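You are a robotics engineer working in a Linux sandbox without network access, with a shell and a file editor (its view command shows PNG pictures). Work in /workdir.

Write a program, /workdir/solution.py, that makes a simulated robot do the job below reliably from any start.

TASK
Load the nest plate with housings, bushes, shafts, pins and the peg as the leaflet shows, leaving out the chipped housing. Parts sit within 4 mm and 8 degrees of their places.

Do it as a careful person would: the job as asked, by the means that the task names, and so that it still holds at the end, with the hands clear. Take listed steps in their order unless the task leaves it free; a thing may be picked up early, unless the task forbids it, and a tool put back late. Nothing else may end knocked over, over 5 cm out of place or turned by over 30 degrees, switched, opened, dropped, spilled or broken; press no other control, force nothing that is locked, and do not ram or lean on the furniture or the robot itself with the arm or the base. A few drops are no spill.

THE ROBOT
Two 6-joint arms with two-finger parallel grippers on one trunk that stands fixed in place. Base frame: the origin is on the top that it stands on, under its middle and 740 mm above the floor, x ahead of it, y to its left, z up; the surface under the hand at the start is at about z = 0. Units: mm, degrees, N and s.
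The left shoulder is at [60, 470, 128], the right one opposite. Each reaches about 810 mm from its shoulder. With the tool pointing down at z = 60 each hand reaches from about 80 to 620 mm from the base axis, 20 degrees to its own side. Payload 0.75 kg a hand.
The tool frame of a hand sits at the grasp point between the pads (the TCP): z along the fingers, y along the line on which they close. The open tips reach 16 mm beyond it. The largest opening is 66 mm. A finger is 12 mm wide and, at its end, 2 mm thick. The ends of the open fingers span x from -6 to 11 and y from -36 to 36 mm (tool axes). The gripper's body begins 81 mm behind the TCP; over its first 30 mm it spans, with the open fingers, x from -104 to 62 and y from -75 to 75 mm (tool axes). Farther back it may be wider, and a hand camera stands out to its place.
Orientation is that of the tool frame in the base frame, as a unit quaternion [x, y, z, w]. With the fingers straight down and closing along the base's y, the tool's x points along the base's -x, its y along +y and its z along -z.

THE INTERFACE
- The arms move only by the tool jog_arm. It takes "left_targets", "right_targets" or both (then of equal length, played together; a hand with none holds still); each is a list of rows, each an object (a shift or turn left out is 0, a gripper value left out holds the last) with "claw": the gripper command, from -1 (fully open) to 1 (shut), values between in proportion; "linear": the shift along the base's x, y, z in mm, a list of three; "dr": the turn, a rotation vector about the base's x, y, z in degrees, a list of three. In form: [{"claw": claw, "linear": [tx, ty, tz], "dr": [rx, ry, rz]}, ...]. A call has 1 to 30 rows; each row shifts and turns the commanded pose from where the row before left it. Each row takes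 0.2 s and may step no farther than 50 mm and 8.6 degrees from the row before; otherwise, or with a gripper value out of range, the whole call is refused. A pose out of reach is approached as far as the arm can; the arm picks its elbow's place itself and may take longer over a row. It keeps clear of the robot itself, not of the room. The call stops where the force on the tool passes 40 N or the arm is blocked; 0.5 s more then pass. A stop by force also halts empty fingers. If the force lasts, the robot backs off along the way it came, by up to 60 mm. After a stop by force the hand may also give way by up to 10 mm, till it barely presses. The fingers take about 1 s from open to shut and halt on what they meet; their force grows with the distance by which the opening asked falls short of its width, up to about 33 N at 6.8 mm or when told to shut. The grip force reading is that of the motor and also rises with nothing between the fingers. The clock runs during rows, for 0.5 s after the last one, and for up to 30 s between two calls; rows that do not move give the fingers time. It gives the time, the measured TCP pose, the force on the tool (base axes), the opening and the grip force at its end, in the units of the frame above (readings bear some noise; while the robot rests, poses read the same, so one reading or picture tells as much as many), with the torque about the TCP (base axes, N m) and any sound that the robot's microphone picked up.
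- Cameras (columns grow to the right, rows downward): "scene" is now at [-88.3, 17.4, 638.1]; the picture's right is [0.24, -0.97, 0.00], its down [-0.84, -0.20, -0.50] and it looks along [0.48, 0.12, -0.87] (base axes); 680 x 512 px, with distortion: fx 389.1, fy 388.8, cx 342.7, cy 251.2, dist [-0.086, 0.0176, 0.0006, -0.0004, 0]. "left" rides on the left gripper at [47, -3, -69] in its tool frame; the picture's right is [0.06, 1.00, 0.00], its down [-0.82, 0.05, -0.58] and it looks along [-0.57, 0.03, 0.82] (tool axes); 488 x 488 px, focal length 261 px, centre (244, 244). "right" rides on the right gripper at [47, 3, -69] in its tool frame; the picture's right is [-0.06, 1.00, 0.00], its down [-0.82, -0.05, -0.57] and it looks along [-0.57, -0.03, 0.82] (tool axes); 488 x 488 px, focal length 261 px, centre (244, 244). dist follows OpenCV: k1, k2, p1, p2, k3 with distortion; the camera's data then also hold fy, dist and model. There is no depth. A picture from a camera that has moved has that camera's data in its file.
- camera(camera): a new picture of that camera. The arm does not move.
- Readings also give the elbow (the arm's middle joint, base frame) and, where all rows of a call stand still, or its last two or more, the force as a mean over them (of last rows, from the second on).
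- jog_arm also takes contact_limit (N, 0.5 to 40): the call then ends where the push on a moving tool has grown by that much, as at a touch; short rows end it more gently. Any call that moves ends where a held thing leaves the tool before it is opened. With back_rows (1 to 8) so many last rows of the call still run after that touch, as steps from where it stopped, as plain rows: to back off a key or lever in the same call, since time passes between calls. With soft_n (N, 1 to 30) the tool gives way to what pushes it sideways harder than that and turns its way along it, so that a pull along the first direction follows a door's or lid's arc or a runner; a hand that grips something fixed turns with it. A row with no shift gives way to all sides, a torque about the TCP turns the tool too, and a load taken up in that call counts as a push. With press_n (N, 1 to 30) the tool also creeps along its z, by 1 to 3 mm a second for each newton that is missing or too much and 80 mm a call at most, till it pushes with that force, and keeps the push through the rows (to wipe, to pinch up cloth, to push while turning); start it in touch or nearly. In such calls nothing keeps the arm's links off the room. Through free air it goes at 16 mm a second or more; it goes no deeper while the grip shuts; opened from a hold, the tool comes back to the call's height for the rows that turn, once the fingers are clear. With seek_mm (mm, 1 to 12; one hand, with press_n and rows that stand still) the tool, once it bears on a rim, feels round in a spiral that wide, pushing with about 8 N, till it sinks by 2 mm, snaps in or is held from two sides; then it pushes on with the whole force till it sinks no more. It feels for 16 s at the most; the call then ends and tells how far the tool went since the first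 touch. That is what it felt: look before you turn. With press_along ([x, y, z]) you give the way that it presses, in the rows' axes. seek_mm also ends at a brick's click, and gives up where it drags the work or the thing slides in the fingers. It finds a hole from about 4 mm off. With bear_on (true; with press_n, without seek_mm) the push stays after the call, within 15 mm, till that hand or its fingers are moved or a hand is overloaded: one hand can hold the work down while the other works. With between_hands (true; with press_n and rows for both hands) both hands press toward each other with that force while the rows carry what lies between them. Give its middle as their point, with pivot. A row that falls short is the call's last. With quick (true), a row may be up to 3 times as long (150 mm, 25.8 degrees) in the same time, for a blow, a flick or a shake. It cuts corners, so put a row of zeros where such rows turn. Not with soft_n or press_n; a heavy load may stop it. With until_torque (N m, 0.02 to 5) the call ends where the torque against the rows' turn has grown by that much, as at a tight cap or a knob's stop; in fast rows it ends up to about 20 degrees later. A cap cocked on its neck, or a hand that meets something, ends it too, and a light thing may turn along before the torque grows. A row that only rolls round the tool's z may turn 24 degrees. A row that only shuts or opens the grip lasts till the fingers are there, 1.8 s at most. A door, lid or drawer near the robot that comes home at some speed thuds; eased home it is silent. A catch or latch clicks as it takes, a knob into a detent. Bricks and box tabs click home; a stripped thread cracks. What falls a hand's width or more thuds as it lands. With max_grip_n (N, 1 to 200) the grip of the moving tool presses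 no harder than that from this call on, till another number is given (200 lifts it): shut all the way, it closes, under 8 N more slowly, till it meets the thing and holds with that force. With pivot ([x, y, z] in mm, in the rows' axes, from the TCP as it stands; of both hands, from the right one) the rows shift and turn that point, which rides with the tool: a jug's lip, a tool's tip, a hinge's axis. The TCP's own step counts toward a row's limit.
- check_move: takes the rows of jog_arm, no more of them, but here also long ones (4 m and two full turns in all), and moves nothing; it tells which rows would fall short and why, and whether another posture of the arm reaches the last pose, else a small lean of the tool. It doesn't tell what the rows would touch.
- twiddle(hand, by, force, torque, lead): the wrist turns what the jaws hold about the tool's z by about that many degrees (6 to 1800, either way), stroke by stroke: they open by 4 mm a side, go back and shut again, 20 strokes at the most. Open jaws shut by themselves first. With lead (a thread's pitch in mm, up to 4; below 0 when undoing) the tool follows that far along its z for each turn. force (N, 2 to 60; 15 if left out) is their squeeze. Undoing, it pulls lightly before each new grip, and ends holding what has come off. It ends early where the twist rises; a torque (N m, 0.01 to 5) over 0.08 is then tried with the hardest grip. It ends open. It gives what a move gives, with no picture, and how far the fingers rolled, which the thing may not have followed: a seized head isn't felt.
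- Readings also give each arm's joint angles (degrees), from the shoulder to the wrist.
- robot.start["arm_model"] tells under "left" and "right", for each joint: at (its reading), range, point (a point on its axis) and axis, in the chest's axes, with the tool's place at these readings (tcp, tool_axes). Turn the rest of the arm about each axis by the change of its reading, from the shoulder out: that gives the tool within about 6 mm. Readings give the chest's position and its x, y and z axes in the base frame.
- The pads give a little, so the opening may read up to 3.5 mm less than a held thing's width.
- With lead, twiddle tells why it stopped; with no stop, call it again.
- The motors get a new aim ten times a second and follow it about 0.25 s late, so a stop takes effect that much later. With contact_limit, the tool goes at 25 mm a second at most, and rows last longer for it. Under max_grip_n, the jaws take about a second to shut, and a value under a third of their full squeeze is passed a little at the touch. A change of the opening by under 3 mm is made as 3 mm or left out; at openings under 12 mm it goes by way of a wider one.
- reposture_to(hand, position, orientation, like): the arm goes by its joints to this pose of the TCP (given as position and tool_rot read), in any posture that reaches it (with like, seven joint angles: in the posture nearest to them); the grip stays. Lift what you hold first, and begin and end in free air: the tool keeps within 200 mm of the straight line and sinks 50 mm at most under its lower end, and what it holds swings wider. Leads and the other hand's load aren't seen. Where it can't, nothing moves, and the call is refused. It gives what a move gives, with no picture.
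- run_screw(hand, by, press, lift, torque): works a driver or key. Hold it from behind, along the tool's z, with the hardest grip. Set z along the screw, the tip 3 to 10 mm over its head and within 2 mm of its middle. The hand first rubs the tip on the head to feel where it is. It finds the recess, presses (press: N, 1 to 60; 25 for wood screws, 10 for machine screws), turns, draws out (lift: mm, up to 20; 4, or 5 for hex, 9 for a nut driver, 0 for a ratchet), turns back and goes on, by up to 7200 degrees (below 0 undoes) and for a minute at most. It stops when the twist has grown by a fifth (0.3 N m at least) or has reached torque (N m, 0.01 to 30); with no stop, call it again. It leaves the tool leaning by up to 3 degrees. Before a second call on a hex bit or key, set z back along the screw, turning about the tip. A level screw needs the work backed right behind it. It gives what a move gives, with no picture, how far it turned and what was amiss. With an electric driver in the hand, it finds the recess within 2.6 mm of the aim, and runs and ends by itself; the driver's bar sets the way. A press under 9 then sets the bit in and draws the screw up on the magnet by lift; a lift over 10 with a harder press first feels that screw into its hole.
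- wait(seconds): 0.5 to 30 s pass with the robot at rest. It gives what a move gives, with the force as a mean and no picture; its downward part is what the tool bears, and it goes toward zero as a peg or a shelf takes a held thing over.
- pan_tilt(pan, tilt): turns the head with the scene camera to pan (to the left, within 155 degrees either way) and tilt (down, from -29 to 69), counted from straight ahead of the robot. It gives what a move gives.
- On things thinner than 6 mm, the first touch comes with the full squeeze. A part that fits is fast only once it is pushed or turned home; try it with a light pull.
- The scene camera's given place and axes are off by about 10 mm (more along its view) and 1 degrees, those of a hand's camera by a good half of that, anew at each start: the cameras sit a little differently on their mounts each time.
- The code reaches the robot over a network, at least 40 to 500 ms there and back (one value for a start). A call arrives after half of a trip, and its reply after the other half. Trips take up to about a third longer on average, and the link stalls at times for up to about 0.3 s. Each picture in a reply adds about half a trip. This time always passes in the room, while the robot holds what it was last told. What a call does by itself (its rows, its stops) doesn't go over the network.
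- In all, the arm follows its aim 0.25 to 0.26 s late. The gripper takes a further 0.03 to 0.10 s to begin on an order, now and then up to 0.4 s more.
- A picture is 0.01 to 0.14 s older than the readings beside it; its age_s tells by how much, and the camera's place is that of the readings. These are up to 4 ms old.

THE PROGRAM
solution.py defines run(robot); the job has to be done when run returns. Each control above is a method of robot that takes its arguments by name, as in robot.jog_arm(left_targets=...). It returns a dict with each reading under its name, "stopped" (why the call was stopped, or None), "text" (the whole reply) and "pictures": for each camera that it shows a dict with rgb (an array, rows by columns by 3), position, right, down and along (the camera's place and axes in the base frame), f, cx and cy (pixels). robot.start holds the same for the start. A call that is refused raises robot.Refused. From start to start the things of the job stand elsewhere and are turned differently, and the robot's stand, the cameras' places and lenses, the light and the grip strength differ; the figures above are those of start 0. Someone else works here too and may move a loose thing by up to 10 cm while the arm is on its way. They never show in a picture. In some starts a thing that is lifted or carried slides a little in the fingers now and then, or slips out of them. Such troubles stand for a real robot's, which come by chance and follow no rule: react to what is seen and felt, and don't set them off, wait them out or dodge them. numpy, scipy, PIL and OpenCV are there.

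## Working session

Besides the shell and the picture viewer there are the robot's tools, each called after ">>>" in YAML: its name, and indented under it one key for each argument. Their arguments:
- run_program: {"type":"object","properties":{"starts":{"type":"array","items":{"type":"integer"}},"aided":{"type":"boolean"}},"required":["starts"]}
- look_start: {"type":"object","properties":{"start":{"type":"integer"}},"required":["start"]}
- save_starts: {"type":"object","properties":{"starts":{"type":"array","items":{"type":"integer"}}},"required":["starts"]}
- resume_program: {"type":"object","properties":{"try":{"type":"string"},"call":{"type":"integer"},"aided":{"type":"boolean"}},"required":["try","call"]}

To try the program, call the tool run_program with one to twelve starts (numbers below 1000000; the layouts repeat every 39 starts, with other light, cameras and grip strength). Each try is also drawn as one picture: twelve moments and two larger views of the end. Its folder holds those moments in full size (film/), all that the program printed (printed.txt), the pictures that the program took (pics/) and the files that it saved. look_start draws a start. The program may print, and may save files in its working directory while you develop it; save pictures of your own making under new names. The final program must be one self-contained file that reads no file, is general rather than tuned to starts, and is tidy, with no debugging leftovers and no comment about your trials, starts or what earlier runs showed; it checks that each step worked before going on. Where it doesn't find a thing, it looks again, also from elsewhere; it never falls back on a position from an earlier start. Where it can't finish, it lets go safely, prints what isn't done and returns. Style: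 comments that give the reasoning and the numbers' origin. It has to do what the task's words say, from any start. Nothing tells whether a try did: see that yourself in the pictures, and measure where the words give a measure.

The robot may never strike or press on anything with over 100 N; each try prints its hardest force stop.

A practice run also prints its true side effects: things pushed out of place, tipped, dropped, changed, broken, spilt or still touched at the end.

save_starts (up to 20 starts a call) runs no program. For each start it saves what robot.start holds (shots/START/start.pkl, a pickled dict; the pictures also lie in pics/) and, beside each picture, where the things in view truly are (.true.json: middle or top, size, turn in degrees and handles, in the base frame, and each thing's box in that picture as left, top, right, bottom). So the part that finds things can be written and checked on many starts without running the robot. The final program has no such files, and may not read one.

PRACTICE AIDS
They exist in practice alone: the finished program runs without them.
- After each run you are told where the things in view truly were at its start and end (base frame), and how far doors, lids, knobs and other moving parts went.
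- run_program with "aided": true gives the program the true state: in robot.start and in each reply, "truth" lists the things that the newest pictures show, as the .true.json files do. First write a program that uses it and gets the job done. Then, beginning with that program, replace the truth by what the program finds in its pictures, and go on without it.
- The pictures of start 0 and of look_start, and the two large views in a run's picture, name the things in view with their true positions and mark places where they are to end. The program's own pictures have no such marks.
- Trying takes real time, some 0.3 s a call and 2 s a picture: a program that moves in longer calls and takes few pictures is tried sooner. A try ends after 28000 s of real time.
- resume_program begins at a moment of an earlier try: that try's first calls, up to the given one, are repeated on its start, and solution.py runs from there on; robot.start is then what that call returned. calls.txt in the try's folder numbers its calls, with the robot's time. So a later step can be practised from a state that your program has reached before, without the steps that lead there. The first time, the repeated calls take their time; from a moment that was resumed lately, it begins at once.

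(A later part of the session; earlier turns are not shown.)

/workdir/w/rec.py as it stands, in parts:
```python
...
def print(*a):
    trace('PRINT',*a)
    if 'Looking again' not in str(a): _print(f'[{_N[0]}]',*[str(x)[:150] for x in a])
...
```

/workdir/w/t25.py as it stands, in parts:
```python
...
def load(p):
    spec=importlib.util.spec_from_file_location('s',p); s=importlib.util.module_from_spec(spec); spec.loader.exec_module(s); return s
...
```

View /tmp/a.png

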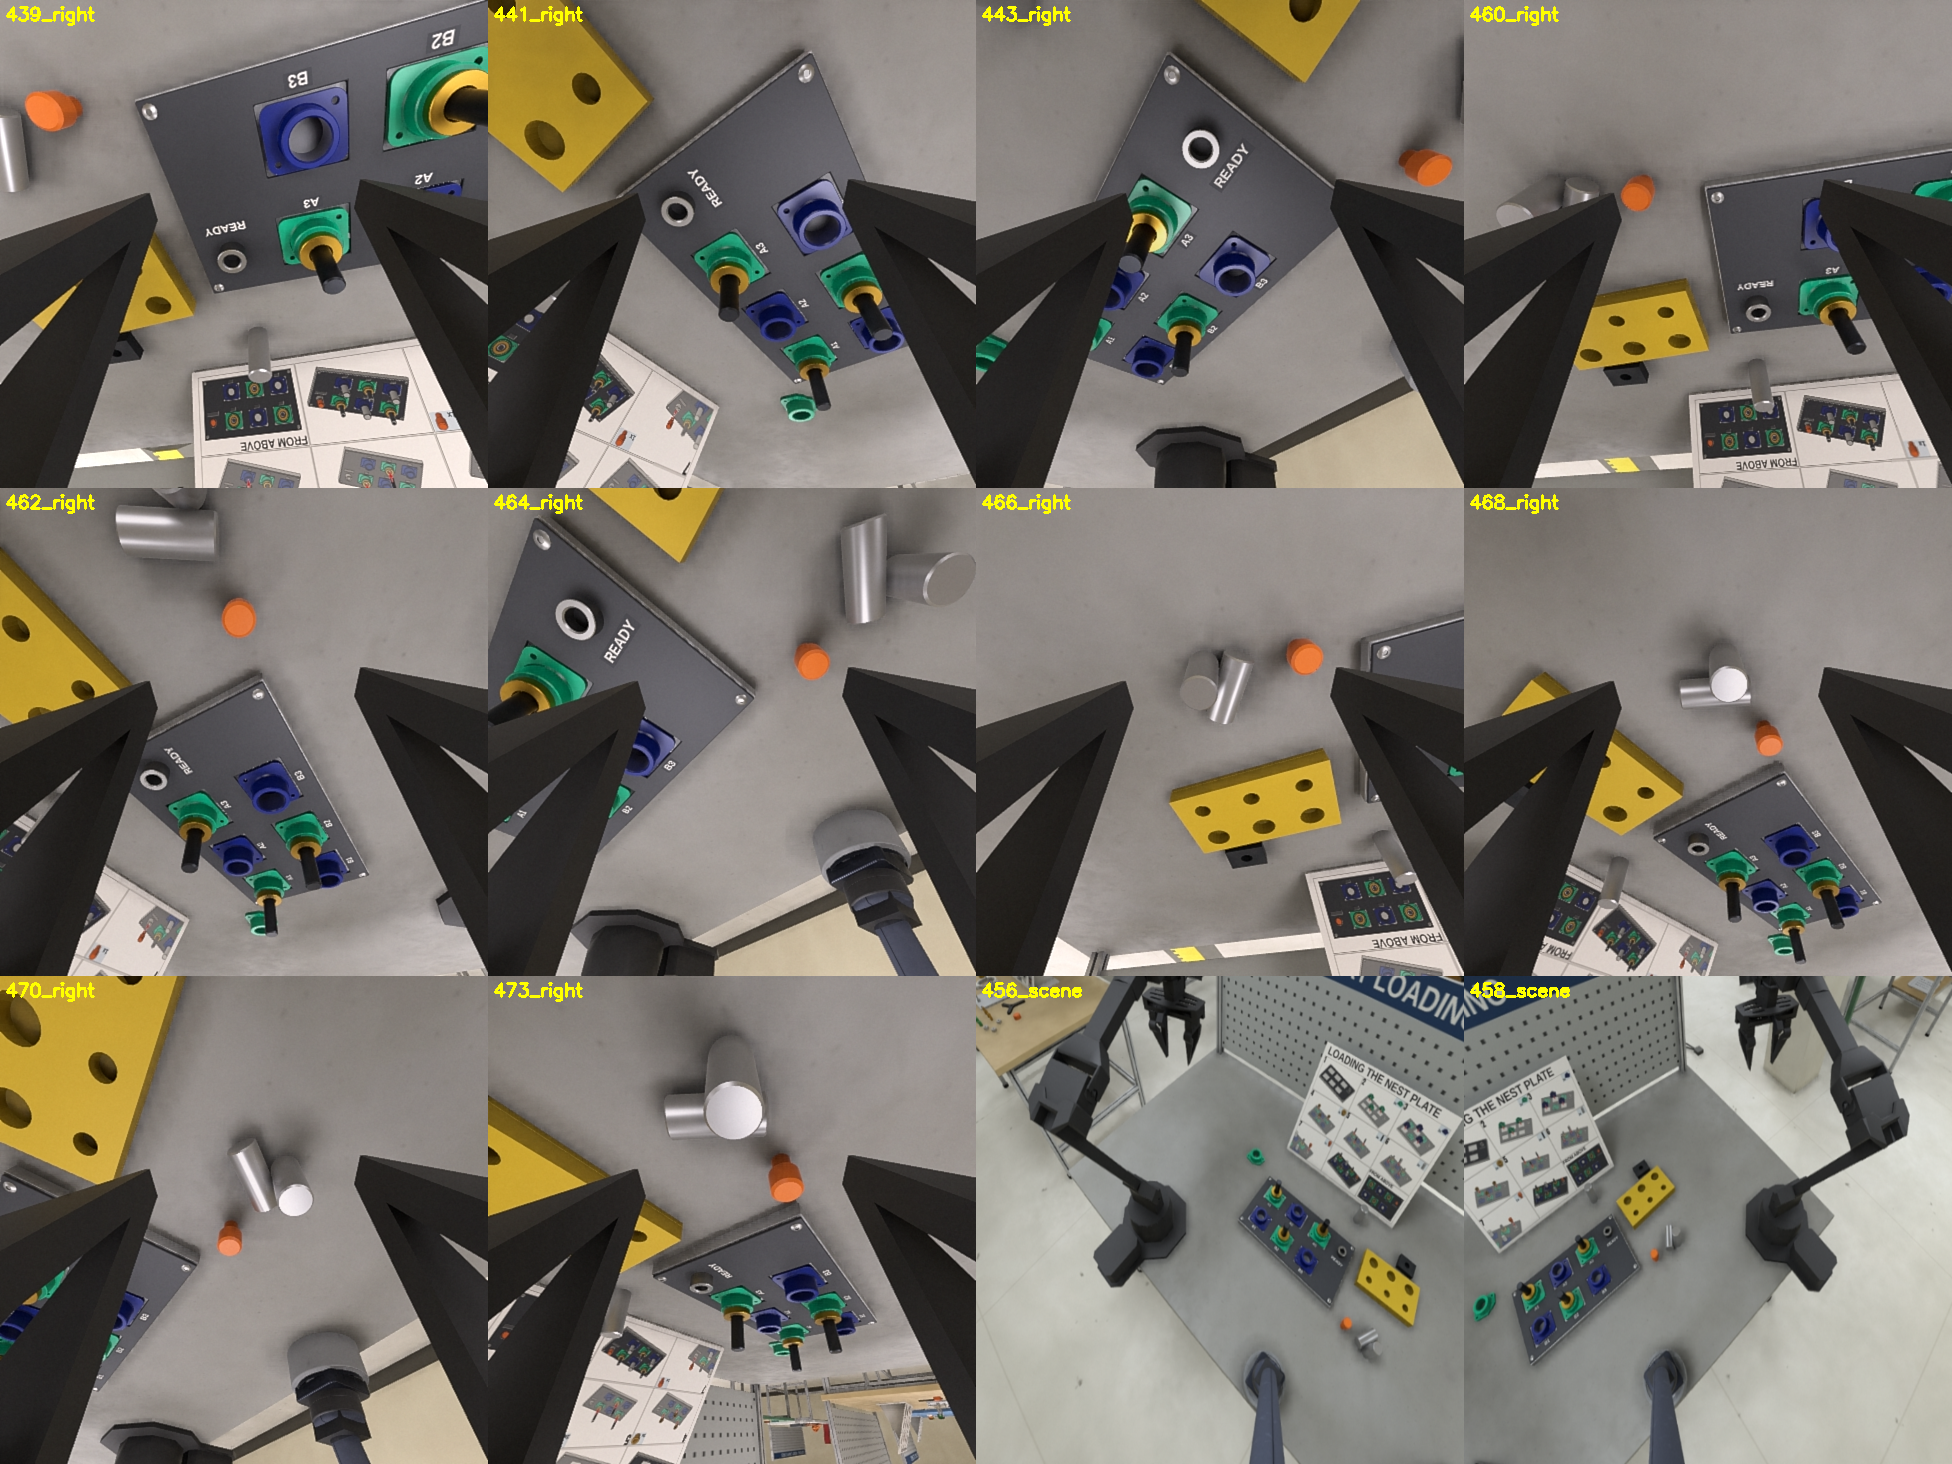

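```bash
cd /workdir && python3 - <<'E'
import pickle,numpy as np
S=pickle.load(open('runs/030_start403/states.pkl','rb'))
for n in sorted(S):
    if n>=400:
        st=S[n]; print(n,[(t['frame'][:3,3].round().tolist(),t['seat'],round(t['rating'],2),round(t['distance'])) for t in st['things'] if t['kind']=='pin'],st['flags'],[(k,f[:2,3].round().tolist()) for k,f in st['mirages']])
E
python3 w/sm.py 030 | grep -v "review\|chipped" | cut -c1-150; grep -n "searched" src/*.py; sed -n '/def hunt/,/def lacking/p' src/80_job.py
```

```text
403 [([509.0, -36.0, 0.0], None, np.float64(0.61), 245), ([229.0, -188.0, 0.0], None, np.float64(0.71), 243)] ([], [], False, True) [('blue housing', [285.0, 43.0]), ('shaft', [372.0, 45.0])]
422 [([509.0, -36.0, 0.0], None, np.float64(0.61), 245), ([224.0, -190.0, -0.0], None, np.float64(0.9), 233), ([249.0, -160.0, 0.0], None, np.float64(0.55), 235)] ([], ['pin'], False, True) [('blue housing', [285.0, 43.0]), ('shaft', [372.0, 45.0])]
446 [([509.0, -36.0, 0.0], None, np.float64(0.61), 245), ([286.0, 42.0, 14.0], 'B3', np.float64(0.87), 167)] ([], ['pin'], False, False) [('blue housing', [286.0, 41.0]), ('shaft', [372.0, 45.0]), ('pin', [249.0, -160.0])]
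464 [([286.0, 42.0, 14.0], 'B3', np.float64(0.87), 167), ([171.0, 0.0, -0.0], None, np.float64(0.9), 133)] ([], ['pin'], False, False) [('blue housing', [286.0, 41.0]), ('shaft', [372.0, 45.0]), ('pin', [249.0, -160.0])]
491 [([286.0, 42.0, 14.0], 'B3', np.float64(0.87), 167), ([368.0, 131.0, 14.0], 'A2', np.float64(0.9), 133)] ([], ['pin'], False, False) [('blue housing', [286.0, 41.0]), ('shaft', [372.0, 45.0]), ('pin', [249.0, -160.0])]
== 030_start312
151 * a blue housing has gone from under the hand.
158 found [102.4 215.5 11.5] lean 0.00 0.97
165 found [101.8 216.6 11.5] lean 0.00 0.93
251 DROP bush [364.1 83.2 64.1] 0.00
260 found [359.3 87.5 40.3] lean 28.31 0.75
266 righting bush 0.00 left [485. -52. 57.9 29. 8.3] [392.6 -77. 26.8 2. -20.]
283 set down [-0.1 0.2 0.2] 0.38 0.79
371 set down [-0.2 -0.2 0.2] 0.20 1.00
384 DROP shaft [274.9 173.1 94.4] 0.00
392 found [265.3 147.5 47.2] lean 0.42 0.82
457 DROP pin [168.1 -129.1 91.5] 0.00
465 found [88.5 -188. 28.5] lean 0.00 0.67
471 found [90.5 -187.7 28.5] lean 0.00 0.79
== 030_start313
217 DROP bush [518.3 -93.7 96.] 0.00
225 found [519.3 -96.6 19.3] lean 135.93 0.66
231 righting bush 0.57 right [590.4 39. 18.4 -134.6 -30.] [365.2 25.2 18.4 64.8 -30.]
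240 * the fingers missed a bush.
247 found [518.8 -35.1 11.] lean 0.00 0.93
253 found [518.9 -35.1 11.] lean 0.00 0.90
372 * a bush does not seem to sit in B2.
404 found [284.7 -21.3 39.5] lean 26.31 0.72
404 righting bush 0.00 right [501.7 63.4 57.1 -7. 6.3] [340.4 72.7 26.8 2.3 -20.]
422 set down [-0.3 -1.2 1.2] 0.29 0.96
484 DROP shaft [293.1 -118.1 91.4] 0.00
492 found [304.9 -227.7 10.6] lean 85.35 0.70
498 found [302.6 -221.4 9.3] lean 87.70 0.74
535 righting by shove shaft 15.07 right [387.9 40.3 19.4 -30.1 -25.] [-68.9 -12.4 0.]
548 found [240.9 -220.2 10.5] lean 85.41 0.77
561 righting shaft 2.66 right [293.2 59.4 13.4 116.2 -44.6] [384.5 71.9 64.3 123.1 50.]
580 set down [0.5 0. -0.1] 0.57 0.99
682 set down [0.3 0. -0.5] 0.15 0.87
713 * a peg may be standing on its head.
719 found [458. -267.8 17.] lean 179.71 1.00
719 righting peg 2.84 right [451.3 26. 14.5 -54.8 -39.7] [462. 25.3 19.3 -100.3 50.]
728 DROP peg [455.3 -268.4 124.8] 0.00
736 found [495.9 -151.5 11.1] lean 90.68 1.00
742 found [496.4 -152.2 11.] lean 90.53 0.97
755 righting peg 2.62 right [526.4 35. 14.3 -144. -40.5] [432.1 26.6 33.4 123.4 50.]
774 set down [0.6 -0.6 0.4] 0.21 0.16
781 found [440.1 -273.3 17.] lean 0.00 0.99
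== 030_start314
138 DROP blue housing [347.3 401.9 91.2] 0.00
146 found [350. 423.4 19.] lean 16.35 0.85
175 righting blue housing 0.01 left [296.2 -9.1 32.6 21.9 4.3] [261.7 -5.3 28.8 5.3 -10.]
192 set down [2.8 -0.9 1.1] 0.55 0.96
231 set down [-0.2 3.9 -1.8] 0.12 0.85
256 * a bush may be standing on its head.
262 found [392.6 179.8 11.] lean 0.00 0.84
316 * a bush has gone from under the hand.
323 found [346.6 -29.8 13.4] lean 13.33 0.91
329 found [348.3 -30.4 11.] lean 0.00 0.82
349 DROP bush [318.2 308.8 66.7] 0.00
433 set down [-0.2 0.3 -0.6] 0.19 1.00
534 * a peg may be standing on its head.
540 found [184.2 -22.1 17.] lean 0.00 1.00
== 030_start315
70 DROP green housing [87.4 159.9 92.6] 0.00
78 found [64.9 159.4 10.] lean 0.00 0.92
279 DROP shaft [313.8 -301. 61.] 0.00
287 found [314.8 -300.3 33.] lean 0.00 0.83
360 set down [0.2 0.2 -0.4] 0.24 1.00
418 !! jog_arm stopped in row 8 (right hand): the held thing left the tool; the commanded pose is now the measured one []
418 * stopped in row 8 (right hand): the held thing left the tool.
426 found [259.5 -74. 27.] lean 89.33 0.78
433 righting pin 2.64 right [450.4 64.8 32.2 59.1 -40.7] [380.4 72. 42.4 -132. 50.]
452 set down [-1.4 2.4 1.5] 0.24 0.62
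506 * a peg may be standing on its head.
512 found [138.2 -183. 17.] lean 0.00 1.00
== 030_start316
64 * a green housing has gone from under the hand.
71 found [142.8 240.1 10.] lean 0.00 0.86
77 found [142.8 240.2 10.] lean 0.00 0.91
187 DROP blue housing [105.2 107.2 94.6] 0.00
195 found [49.6 147.9 11.5] lean 0.00 0.98
201 found [50. 147.8 11.5] lean 0.00 0.94
296 DROP bush [312.1 113.4 47.3] 0.00
404 DROP pin [315.2 -164.5 91.4] 0.00
412 found [364.8 -312.1 17.4] lean 101.00 0.36
418 found [367.6 -317.2 12.5] lean 90.06 0.66
431 righting pin 2.36 right [341.8 28.7 15.9 95.7 -40.1] [399.4 37.2 42.4 -127.2 50.]
450 set down [0.8 2.9 1.] 0.18 0.93
537 DROP peg [312.9 -132.1 45.2] 0.00
== 030_start317
69 DROP green housing [399.4 170.3 90.8] 0.00
77 found [413.9 235.8 19.9] lean 17.91 0.81
83 found [413.8 235.2 20.7] lean 19.26 0.85
90 righting green housing 0.00 left [425.8 -33.5 34.9 -10.1 8.6] [402.7 -27.1 25.8 -2.9 -10.]
108 set down [-2.7 -3.6 -1.4] 0.41 0.96
192 * a blue housing has gone from under the hand.
199 found [69.7 288.6 11.5] lean 0.00 0.84
206 found [71. 289. 11.5] lean 0.00 0.86
284 * a bush may be standing on its head.
290 found [278.3 -259.2 11.] lean 0.00 0.89
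326 DROP bush [364.8 63.3 90.4] 0.00
335 found [366.3 58. 39.8] lean 31.89 0.60
349 righting bush 0.82 left [521.7 -53.7 56.4 -19.8 -1.9] [367.4 -49.6 29.8 -10.4 30.]
366 set down [0.1 -1.4 -1.] 0.72 0.74
425 DROP shaft [278.7 -472.5 93.] 0.00
433 found [280.7 -472.3 33.] lean 0.00 0.84
515 DROP pin [278. -110.9 65.] 0.00
523 found [161.3 -68.8 12.9] lean 89.25 0.62
529 found [158. -70.2 14.2] lean 93.73 0.62
542 righting pin 2.41 right [413.7 74.4 20.5 -80.1 -36.3] [418.9 79. 42.6 131. 50.]
561 set down [0.4 0.1 -0.3] 0.45 0.82
671 DROP peg [451.2 17.8 91.7] 0.00
679 found [516.6 -32.3 10.9] lean 89.19 0.86
685 found [516.6 -31.8 10.9] lean 89.19 0.96
698 righting peg 0.00 left [667.4 -47.9 19.5 11.2 49.2] [366.3 -41.3 28.4 -3.7 -40.]
715 set down [-0.3 -0.4 -0.6] 0.42 1.00
733 set down [-0.3 -0.3 0.4] 0.26 0.67
== 030_start318
249 DROP bush [272.9 80.6 96.] 0.00
258 found [270.9 78.9 40.] lean 32.27 0.68
264 righting bush 0.01 left [443.4 -61.9 57.5 58.6 12.3] [313.4 -72.9 26.7 -2.1 -20.]
281 set down [-1.6 4. -0.8] 0.46 1.00
411 set down [0.6 0.4 -0.9] 0.22 1.00
526 DROP peg [358.9 -81.2 56.9] 0.00
534 found [442.8 -89.5 17.2] lean 178.94 1.00
540 found [442.4 -88.7 17.] lean 179.77 1.00
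559 found [354. 32.6 30.9] lean 73.53 0.44
565 found [354.1 34.3 22.4] lean 89.65 0.66
565 righting shaft 1.41 right [567.6 61.2 39.5 -42.4 19.7] [374.5 71.3 25. 78.7 20.]
576 DROP shaft [167.1 -50.7 155.1] 0.00
584 found [103.8 -59.8 8.1] lean 89.91 1.00
590 found [104.8 -60. 8.2] lean 89.62 1.00
597 righting shaft 0.00 right [417.8 82.7 20.7 125.6 49.6] [375.6 79.8 42.4 -4.8 -40.]
617 set down [0.4 -0.3 -1.] 0.54 0.86
626 !! jog_arm stopped in row 5 (right hand): the held thing left the tool; the commanded pose is now the measured one []
626 * stopped in row 5 (right hand): the held thing left the tool.
634 found [120.7 -111.8 33.] lean 0.00 1.00
667 righting peg 1.13 right [538.6 44.6 19.5 65.2 49.8] [460.3 37.7 14.3 -82.7 -40.]
674 * the fingers missed a peg.
681 found [435.5 -36.9 17.2] lean 178.66 1.00
687 found [435.4 -37.4 17.1] lean 179.48 0.98
694 righting peg 2.96 right [569.1 48.3 14.5 -115.6 -39.7] [502.4 37.3 19.3 97.7 50.]
713 set down [0. 0. -9.3] 90.25 0.00
720 found [463.5 -165.3 11.2] lean 90.99 0.97
720 righting peg 0.00 right [504.2 38.4 21.4 -83.5 51.] [389.5 18.5 28.3 -3.5 -40.]
738 set down [3.1 0.7 1.8] 0.20 1.00
== 030_start319
150 DROP blue housing [226.2 117.2 29.3] 35.10
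162 set down [0. -0.3 -1.8] 0.13 0.96
239 * a bush may be standing on its head.
245 found [362.3 -346.3 11.] lean 0.00 0.90
457 DROP peg [317.3 -125.5 64.6] 0.00
465 found [211.4 -110.9 25.5] lean 91.64 0.94
471 found [211.9 -112.4 25.5] lean 91.51 0.97
484 righting peg 2.79 right [397.1 64.9 32.4 -57.9 -41.5] [355.8 83.3 33.3 141.7 50.]
503 set down [0.7 -0.6 0.1] 0.34 0.00
510 found [97. -116.3 17.] lean 0.00 0.99
== 030_start320
189 DROP bush [232.2 176.8 93.9] 0.00
197 found [219.3 138.7 26.] lean 3.88 0.64
203 found [219.2 139. 25.8] lean 3.27 0.70
267 !! jog_arm stopped in row 7 (right hand): the held thing left the tool; the commanded pose is now the measured one []
267 * stopped in row 7 (right hand): the held thing left the tool.
275 found [307.4 -418.6 11.4] lean 178.61 0.93
281 found [306.8 -417.9 11.2] lean 179.46 0.93
294 righting bush 2.83 right [260.7 11.8 14.5 -2.7 -39.9] [417. 9.3 25.5 -99.3 50.]
312 set down [-0.8 -2.3 -15.7] 90.69 0.00
318 found [469.1 -400.2 15.1] lean 71.67 0.91
318 righting bush 2.33 right [412.1 7.6 22.1 -99.6 -31.7] [424.2 12.1 27.9 -117.1 40.]
335 set down [-0.9 -0.9 1.2] 0.79 0.74
370 * a bush does not seem to sit in B2.
465 set down [0.6 -0.1 -0.3] 0.38 1.00
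538 set down [0.5 0.3 -0.6] 0.50 0.89
591 set down [0.2 0. -1.2] 0.40 0.78
604 DROP pin [231.2 262.6 98.8] 0.00
612 found [217.5 127.4 26.7] lean 89.97 0.50
618 found [217.5 127.6 26.8] lean 90.23 0.87
630 righting pin 2.63 left [363.3 -68.9 32.3 -118.5 -39.8] [408.2 -82.6 55.4 -112.4 50.]
648 set down [2.8 -0. 1.1] 0.35 0.76
674 * a peg may be standing on its head.
680 found [445.3 120.3 17.] lean 0.00 1.00
691 DROP peg [343.8 35.8 91.4] 0.00
699 found [480.7 151.1 10.9] lean 88.07 0.98
705 found [479.8 150.9 10.9] lean 89.45 0.96
717 righting peg 0.59 left [521.3 -38.3 19.5 58.3 49.5] [417.4 -30.2 28.4 -44.8 -40.]
734 set down [0.4 0.5 0.4] 0.48 1.00
== 030_start321
62 * a green housing has gone from under the hand.
69 found [354.5 429.7 10.] lean 0.00 0.94
75 found [354. 430.4 10.] lean 0.00 0.89
166 DROP blue housing [277. 38.7 88.6] 0.00
174 found [386.4 50. 21.4] lean 19.17 0.83
180 found [385.6 49.6 21.4] lean 19.32 0.93
186 righting blue housing 0.00 left [534.6 -51.9 35.2 51.6 10.7] [538.4 -47.4 26.1 2.4 30.]
203 set down [-1.1 -3.1 -0.6] 0.29 0.97
328 DROP shaft [268.9 -89.1 92.5] 0.00
336 found [226.7 -191.6 51.5] lean 0.33 0.87
342 found [228.6 -191.2 51.] lean 0.29 0.89
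436 !! jog_arm stopped in row 7 (right hand): the held thing left the tool; the commanded pose is now the measured one []
436 * stopped in row 7 (right hand): the held thing left the tool.
444 found [356.3 -393.6 28.5] lean 0.00 0.73
538 * a peg may be standing on its head.
544 found [337.1 -141.3 17.] lean 0.00 1.00
== 030_start403
47 DROP green housing [283.1 128.7 46.2] 0.00
259 DROP shaft [371.6 44.7 93.9] 0.00
267 found [364.9 41.4 49.3] lean 89.64 0.85
280 righting shaft 2.45 right [566.7 60.5 54.5 155.2 -40.4] [396.5 77. 64.4 133. 50.]
299 set down [0.1 0.4 0.] 0.22 0.71
388 DROP pin [328.4 -5.2 92.7] 0.00
  (1 empty hunts)
416 found [245. -175.1 14.2] lean 86.39 0.71
422 found [243.7 -176.1 12.8] lean 89.38 0.32
464 set down [-0.8 -0.6 0.2] 0.25 0.90
== 030_start406
90 * a green housing has gone from under the hand.
97 found [467.7 -48.6 10.] lean 0.00 0.86
103 found [467.5 -48.1 10.] lean 0.00 0.83
200 * a bush may be standing on its head.
206 found [160.6 -285.9 12.2] lean 5.97 0.89
216 DROP bush [158.6 -288.6 92.9] 0.00
224 found [142.7 -291. 15.1] lean 71.76 0.92
230 righting bush 0.80 right [196. 65.7 24.9 -58.6 -8.2] [397.1 74.8 25.6 -74.8 10.]
247 set down [-2.2 -2.4 -18.3] 90.99 0.20
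253 found [174.2 -85.3 15.1] lean 71.60 0.95
253 righting bush 2.80 right [397.5 75.5 23.4 104. -21.6] [393.3 78.8 27.4 146.2 50.]
270 set down [0. 0. -0.2] 0.43 0.00
277 found [134.5 -88.9 11.] lean 0.00 0.87
300 * a bush may be standing on its head.
306 found [86.9 -256.9 12.4] lean 7.42 0.82
497 DROP pin [501.3 -180.8 154.2] 0.00
505 found [576. -317. 12.7] lean 90.52 0.59
511 found [575.1 -317.2 12.8] lean 90.53 0.58
524 righting pin 0.05 right [537. 16.5 21.8 24.6 30.] [456.3 27.9 21.8 2.1 30.]
542 set down [-0.9 -0.8 -12.6] 89.95 -0.12
548 found [462.8 -255.6 13.2] lean 88.62 0.73
548 righting pin 2.50 right [457.2 26.3 16.2 -85.3 -41.4] [437.2 25.9 42.4 -115.9 50.]
567 set down [-0.1 -0.6 -0.] 0.15 0.52
573 found [449.8 -283. 29.5] lean 5.29 0.76
599 * a peg may be standing on its head.
605 found [378.7 -352.1 17.] lean 0.00 1.00
src/80_job.py:36:        self.searched = set()  # the kinds that have been searched for since one last went missing
src/80_job.py:205:        self.searched.add(kind)
src/80_job.py:253:        self.searched.discard(thing.kind)
src/80_job.py:577:        if self.lacking(kind) and kind not in self.searched:
    def hunt(self, kind, spot):
        """Look round a spot from three sides for a part that may lie in any way, even in a seat."""
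        for centred_on_it in (False, True):
            views = self.views_round(spot)
            trace("hunt", kind.name, spot, len(views))  #D
            for seat in open_seats(self.bench, kind):
                frame = seen_in(self.bench, views, kind, seat) if apart(seat.frame, pose(spot)) < 150 else None
                if frame is not None:
                    self.note_seated(Thing(kind, frame, 1.0, 0.0), seat)
                    return
            if not views:
                return
            thing = self.bench.find_astray(views, kind, spot)
            # Clutter rates up to 0.15. The fingers hide part of a picture, so a find off its middle gets a second look.
            plain = apart(pose(thing.middle), pose(spot)) < 40 and thing.rating > SURE
            if plain or centred_on_it or thing.rating < 0.2:
                break
            spot = thing.middle * [1, 1, 0]
        if thing.rating > 0.35:
            seats = [seat for seat in open_seats(self.bench, kind) if sits_in(seat, kind, thing.frame)]
            if seats:
                self.note_seated(thing, seats[0])
            else:
                self.bench.things.append(thing)
        for view in views:
            self.bench.scan(view, spot[:2], 150)

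    def lacking(self, kind):
```

```bash
cd /workdir && awk -F'[][]' '$2>=505 && $2<=566' runs/030_start318/trace.txt | cut -c1-170; grep -n "shaft" runs/030_start318/trace.txt | grep -- "-> \|seen shaft" | head -20 | cut -c1-150; cat w/mont.py | head -30
```

```text
[505]   descend 3 [ 0.5 -0.9  1.8]
[506]   plunge [-0.  -0.1  0.9]
[507]   plunge [-0.3 -0.1 -0.8]
[508]   plunge [-0.1 -0.5  1.1]
[512]   host [ 0.1 -0.7  0. ] 0.89 80
[512]   seen pin B1 [ 0.5  1.1  0.1  0.8 -0.4 -0. ] 0.86 [1.]
[512] peg right [ 307.  -432.9] -> READY
[515]   plan 0.01 [254.5   8.7  33.    6.3   0. ] [495.9  52.6  51.    7.3   0. ]
[517]   close look [-0.2 -0.2 -0. ] 0.97
[518]   descend 1 [-0.8 -0.   1.2]
[519]   grasp miss [-0.7 -0.  -0.2]
[520]   width 20.40
[524]   held [ 0.1 -0.  -0.1 -0.1  0.5  0.1] 1.00 40
[524]   seat [ 0.3 -0.  -0. ] 0.61 76
[526] DROP peg [358.9 -81.2  56.9] 0.00
[526] PRINT Looking again: injected drop.
[534] hunt peg [359. -81.   0.] 3
[534]   seen peg READY [0. 0. 0. 0. 0. 0.] 0.00 [1. 1. 1.]
[534]   found [442.8 -89.5  17.2] lean 178.94 1.00 cpu 1.83
[540] hunt peg [442.8 -89.5   0. ] 3
[540]   seen peg READY [0. 0. 0. 0. 0. 0.] 0.00 [1. 1. 1.]
[540]   found [442.4 -88.7  17. ] lean 179.77 1.00 cpu 1.95
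[547] review 3
[547]   seen green housing A1 [-0.9  0.7  0.1  0.1  0.  -0.1] 0.94 [0.3 0.5 0.3]
[547]   seen shaft A1 [-0.6  2.2 -0.6  1.8  0.8 -0. ] 0.85 [0.3 1.  1. ]
[547]   seen blue housing A2 [ 0.3  0.7 -1.  -0.1  0.   0.2] 0.91 [0.6 0.5 0.5]
[547]   seen pin A2 [ 0.9  0.3 -1.1  0.5 -0.8  0. ] 0.68 [1. 1. 1.]
[547]   seen green housing A3 [-1.5  1.3  0.3  0.1 -0.  -0.3] 0.85 [0.4 0.4 0.3]
[547]   seen shaft A3 [ 0.4  0.3 -0.5  0.1 -0.2  0. ] 0.19 [1. 1. 1.]
[553]   seen green housing A3 [-1.4  1.8  0.4  0.1 -0.1 -0.1] 0.88 [0.5 0.5 0.6]
[553]   seen shaft A3 [ 0.1  0.7 -0.6  0.1  0.3  0. ] 0.32 [1. 1. 1.]
[553]   seen blue housing B1 [ 0.3  0.5 -1.1 -0.  -0.2  0.1] 0.90 [0.6 0.4 0.4]
[553]   seen pin B1 [-1.3 -0.  -0.7 -0.7  1.  -0. ] 0.63 [1.  0.3 0.2]
[553]   seen green housing B2 [ 1.2 -0.3  0.1 -0.1  0.  -0.1] 0.99 [0.4 0.6 0.5]
[553]   seen shaft B2 [ 1.7 -1.2 -1.3 -0.4 -1.6 -0. ] 0.71 [1. 1. 1.]
[553]   seen blue housing B3 [ 0.1 -0.6 -1.   0.1  0.1  0.1] 0.93 [0.5 0.4 0.6]
[553]   seen pin B3 [-0.4  0.5 -1.4  0.2  1.  -0. ] 0.75 [1. 1. 1.]
[559] hunt shaft [357.6  -9.2   0. ] 3
[559]   seen shaft A3 [-0.   0.5 -0.6  0.  -0.  -0. ] 0.33 [1. 1. 1.]
[559]   found [354.   32.6  30.9] lean 73.53 0.44 cpu 10.99
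[565] hunt shaft [354.   32.6   0. ] 3
[565]   seen shaft A3 [-0.6  0.2 -1.1  0.2  0.4  0. ] 0.26 [1. 1. 1.]
[565]   found [354.1  34.3  22.4] lean 89.65 0.66 cpu 10.47
[565] righting shaft 1.41 right [567.6  61.2  39.5 -42.4  19.7] [374.5  71.3  25.   78.7  20. ]
182:[328] shaft right [ 279.9 -259.9] -> A3
208:[367]   seen shaft A3 [-1.3  0.8  0.2 -0.5  0.6  0. ] 0.60 [1.]
209:[367] shaft right [ 282.4 -211.2] -> B2
226:[393]   seen shaft B2 [-1.7  1.7  0.4  1.3  0.8 -0. ] 0.91 [1.]
227:[393] shaft right [ 272.4 -322. ] -> [170.   0.]
235:[411] shaft left [172.1  -1.1] -> A1
252:[436]   seen shaft A1 [ 1.5  1.5  0.   0.8 -0.8  0. ] 0.85 [1.]
325:[547]   seen shaft A1 [-0.6  2.2 -0.6  1.8  0.8 -0. ] 0.85 [0.3 1.  1. ]
329:[547]   seen shaft A3 [ 0.4  0.3 -0.5  0.1 -0.2  0. ] 0.19 [1. 1. 1.]
331:[553]   seen shaft A3 [ 0.1  0.7 -0.6  0.1  0.3  0. ] 0.32 [1. 1. 1.]
335:[553]   seen shaft B2 [ 1.7 -1.2 -1.3 -0.4 -1.6 -0. ] 0.71 [1. 1. 1.]
339:[559]   seen shaft A3 [-0.   0.5 -0.6  0.  -0.  -0. ] 0.33 [1. 1. 1.]
342:[565]   seen shaft A3 [-0.6  0.2 -1.1  0.2  0.4  0. ] 0.26 [1. 1. 1.]
357:[597]   seen shaft A1 [-0.5  2.2 -0.4  1.8  0.7 -0. ] 0.81 [0.3 1.  1. ]
365:[597]   seen shaft B2 [ 0.8  0.9 -1.7  1.  -0.7  0. ] 0.72 [1. 1. 1.]
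375:[617] shaft right [ 123.3 -110.6] -> A3
387:[641]   seen shaft A1 [-1.6  1.6 -0.3  1.2  1.6 -0. ] 0.81 [0.2 1.  1. ]
395:[641]   seen shaft B2 [ 1.7 -1.5 -1.  -0.6 -1.5 -0. ] 0.80 [1. 1. 1.]
398:[641] shaft right [ 121.  -111.7] -> A3
415:[667]   seen shaft A3 [-2.   1.5  0.4  0.7  1.2  0. ] 0.89 [1.]
import pickle,numpy as np,cv2
for k in range(5):
    ims=[]
    for s in range(k*9,min(39,k*9+9)):
        d=pickle.load(open(f'shots/{s}/start.pkl','rb'))
        im=d['pictures']['scene']['rgb'][:,:,::-1].copy()
        cv2.putText(im,str(s),(10,500),0,1,(0,0,255),2)
        ims.append(im)
    while len(ims)<9: ims.append(np.zeros_like(ims[0]))
    cv2.imwrite(f'w/m{k}.jpg',np.vstack([np.hstack(ims[i*3:i*3+3]) for i in range(3)]),[1,90])
```

```bash
cd /workdir && awk -F'[][]' '$2>=328 && $2<=393' runs/030_start318/trace.txt | cut -c1-120; cat w/recs.py; cat w/cr.py
```

```text
[328]   host [0.9 1.  0. ] 1.00 81
[328]   seen bush B2 [ 0.6 -0.2 -0.  -0.2 -0.4 -0. ] 0.94 [1.]
[328] shaft right [ 279.9 -259.9] -> A3
[330]   plan 1.54 [306.2  43.7  53.6   1.3  15. ] [552.7  57.1  62.8   2.7  15. ]
[332]   close look [ 3.1 -1.6  0.2] 0.60
[333]   descend 1 [-0.6 -0.6 -0.8]
[334]   grasp miss [1.2 0.2 0.3]
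[335]   width 14.00
[339]   held [ -0.4   0.9 -15.3   1.   -1.5  -0.1] 0.82 71
[339]   host [-0.6  1.1 -0. ] 0.90 51
[341]   held [ -0.4   0.6 -15.3   1.   -0.7  -0.3] 0.81 72
[341]   host [ 0.  -0.1 -0. ] 0.94 51
[343]   held [ -0.5   0.5 -15.8   1.1  -1.4  -0.2] 0.90 72
[343]   host [-0.1 -0.5 -0. ] 1.00 54
[347]   descend 3 [-0.8 -0.4  6.9]
[348]   plunge [-2.3 -1.7 -3.6]
[349]   plunge [ 0.4  0.  -0.3]
[350]   plunge [ 3.1  6.3 12.3]
[351]   wiggled [ 0.3 -0.9 11.3]
[354]   held [ -0.8   0.1 -22.3   0.   -4.1   0.1] 0.85 68
[354]   host [ 0.5 -0.  -0. ] 0.92 51
[356]   held [ -1.3   0.5 -23.2   0.3  -3.7  -0.1] 0.93 69
[356]   host [-0.2 -0.1 -0. ] 0.92 50
[360]   descend 3 [1.  0.6 2.6]
[361]   plunge [-0.3  0.7 -1.1]
[362]   plunge [0.5 1.3 0.8]
[363]   plunge [1.6 2.9 3.4]
[367]   host [-0.2 -0.7 -0. ] 0.89 47
[367]   seen shaft A3 [-1.3  0.8  0.2 -0.5  0.6  0. ] 0.60 [1.]
[367] shaft right [ 282.4 -211.2] -> B2
[369]   plan 4.01 [343.4  49.3  53.6  -4.3  15. ] [592.8  68.7  62.8 -23.9  15. ]
[371]   close look [-0.1 -0.  -0. ] 0.78
[372]   descend 1 [ 0.3 -0.6 -0. ]
[373]   grasp miss [ 0.3 -0.7  0.4]
[374]   width 14.80
[378]   held [ 0.1 -0.1 -0.1  0.1  0.3 -0. ] 1.00 58
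[378]   host [ 0.  -0.1 -0. ] 0.91 57
[380]   held [ 0.  -0.1 -0.1  0.1 -0.  -0. ] 1.00 58
[380]   host [ 0.2  0.2 -0. ] 0.80 56
[382]   held [ 0.1 -0.1 -0.2  0.1  0.3 -0. ] 0.95 58
[382]   host [-0.5 -0.5 -0. ] 0.86 57
[386]   descend 3 [-0.  -0.6  5.5]
[387]   plunge [-0.2 -1.4 -4.5]
[388]   plunge [ 0.2 -0.3 -1.6]
[389]   plunge [ 1.1 -0.7  1.3]
[393]   host [ 1.  -0.1 -0. ] 1.00 42
[393]   seen shaft B2 [-1.7  1.7  0.4  1.3  0.8 -0. ] 0.91 [1.]
[393] shaft right [ 272.4 -322. ] -> [170.   0.]
exec(open('/workdir/w/dev.py').read())
class Rec:
    def __init__(s,name):
        s.dir=glob.glob(f'/workdir/runs/{name}*')[0]
        s.start,s.log,views=pickle.load(open(s.dir+'/rec.pkl','rb'))[:3]
        s.views={v[0]:v for v in views}
    def pic(s,n):
        p=list(s.log[n-1][2]['pictures'].values())[0]
        return dict(p,rgb=cv2.imdecode(p['rgb'],1))
    def view(s,n):
        _,side,frame,tool,w=s.views[n][:5]
        v=View(s.pic(n),frame);v.hide([placed(tool,b) for b in finger_bodies(w)]);v.tool=tool;v.side=side;v.width=w
        return v
def crop(v,centre,half=60,size=400,raw=False):
    u=v.project(np.array(centre,float)); 
    M=np.array([[size/2/half,0,size/2-u[0]*size/2/half],[0,size/2/half,size/2-u[1]*size/2/half]])
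    if v.rgb.shape[0]==v.rgb.shape[1]: M=np.array([[-1,0,size],[0,-1,size]])@np.vstack([M,[0,0,1]])
    im=cv2.warpAffine(np.clip(v.rgb[...,::-1]*1.2,0,255).astype(np.uint8),M,(size,size),flags=cv2.INTER_CUBIC)
    return im,M
def overlay(im,M,v,shape,frame,col=(0,0,255)):
    P,N,K=shape.edges(v,frame); uv=v.project(placed(frame,P)); ok=v.shows(uv)
    for u,o in zip(uv@M[:,:2].T+M[:,2],ok): cv2.circle(im,tuple(u.round().astype(int).tolist()),1,col if o else (255,255,0),-1)
    return im
KINDS={k.name:k for k in (GREEN,BLUE,BUSH,SHAFT,PIN,PEG,RACK,STAND)}
def restore(s):
    arms=[Arm(FakeRobot,side) for side in SHOULDERS]
    for a,d in zip(arms,s['arms']): vars(a).update(d)
    B=Bench(s['plate'],s['leaflet'],Obstacle(*s['wall']))
    for d in s['things']:
        t=Thing(KINDS[d['kind']],d['frame'],1,1);vars(t).update(d,kind=t.kind);B.things.append(t)
    return arms,B
# crops: python3 w/cr.py RUN:CALL:x,y,z[:half] ...   (CALL may be a-b for all views in that range)
exec(open('/workdir/w/recs.py').read())
ims=[];lab=[];RR={}
for a in sys.argv[1:]:
    r,n,p,*h=a.split(':');R=RR.setdefault(r,None) or Rec(r);RR[r]=R
    lo,hi=(map(int,n.split('-')) if '-' in n else (int(n),)*2)
    for m in sorted(R.views):
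        if lo<=m<=hi:
            v=R.view(m)
            im=crop(v,np.array(p.split(','),float),int(h[0]) if h else 90,320)[0] if p else cv2.resize(np.clip(v.rgb[::-1,::-1,::-1]*1.2,0,255).astype(np.uint8),(320,320),interpolation=cv2.INTER_AREA)
            ims.append(im);lab.append(f'{r[-2:]} {m}')
tile(ims,5,labels=lab)
```

```bash
cd /workdir && grep -n "def tile" -A8 w/dev.py | head -12; python3 w/cr.py 030_start318:330-332:280,-260,30:130 030_start318:339-367:367,-9,55:150 030_start318:378-378:367,-9,45:150 030_start318:393-393:367,-9,45:150 030_start318:524-553:367,-9,45:120
```

```text
14:def tile(ims,cols,out='/workdir/w/a.jpg',labels=None):
15-    H=max(i.shape[0] for i in ims);W=max(i.shape[1] for i in ims)
16-    ims=[cv2.copyMakeBorder(i,0,H-i.shape[0],0,W-i.shape[1],0) for i in ims]
17-    if labels:
18-        for i,l in zip(ims,labels): cv2.putText(i,str(l),(3,14),0,.45,(0,255,255),1)
19-    while len(ims)%cols: ims.append(ims[0]*0)
20-    cv2.imwrite(out,np.vstack([np.hstack(ims[i:i+cols]) for i in range(0,len(ims),cols)]),[1,92])
21-class FakeRobot:
22-    start=pickle.load(open('/workdir/shots/0/start.pkl','rb'))
```

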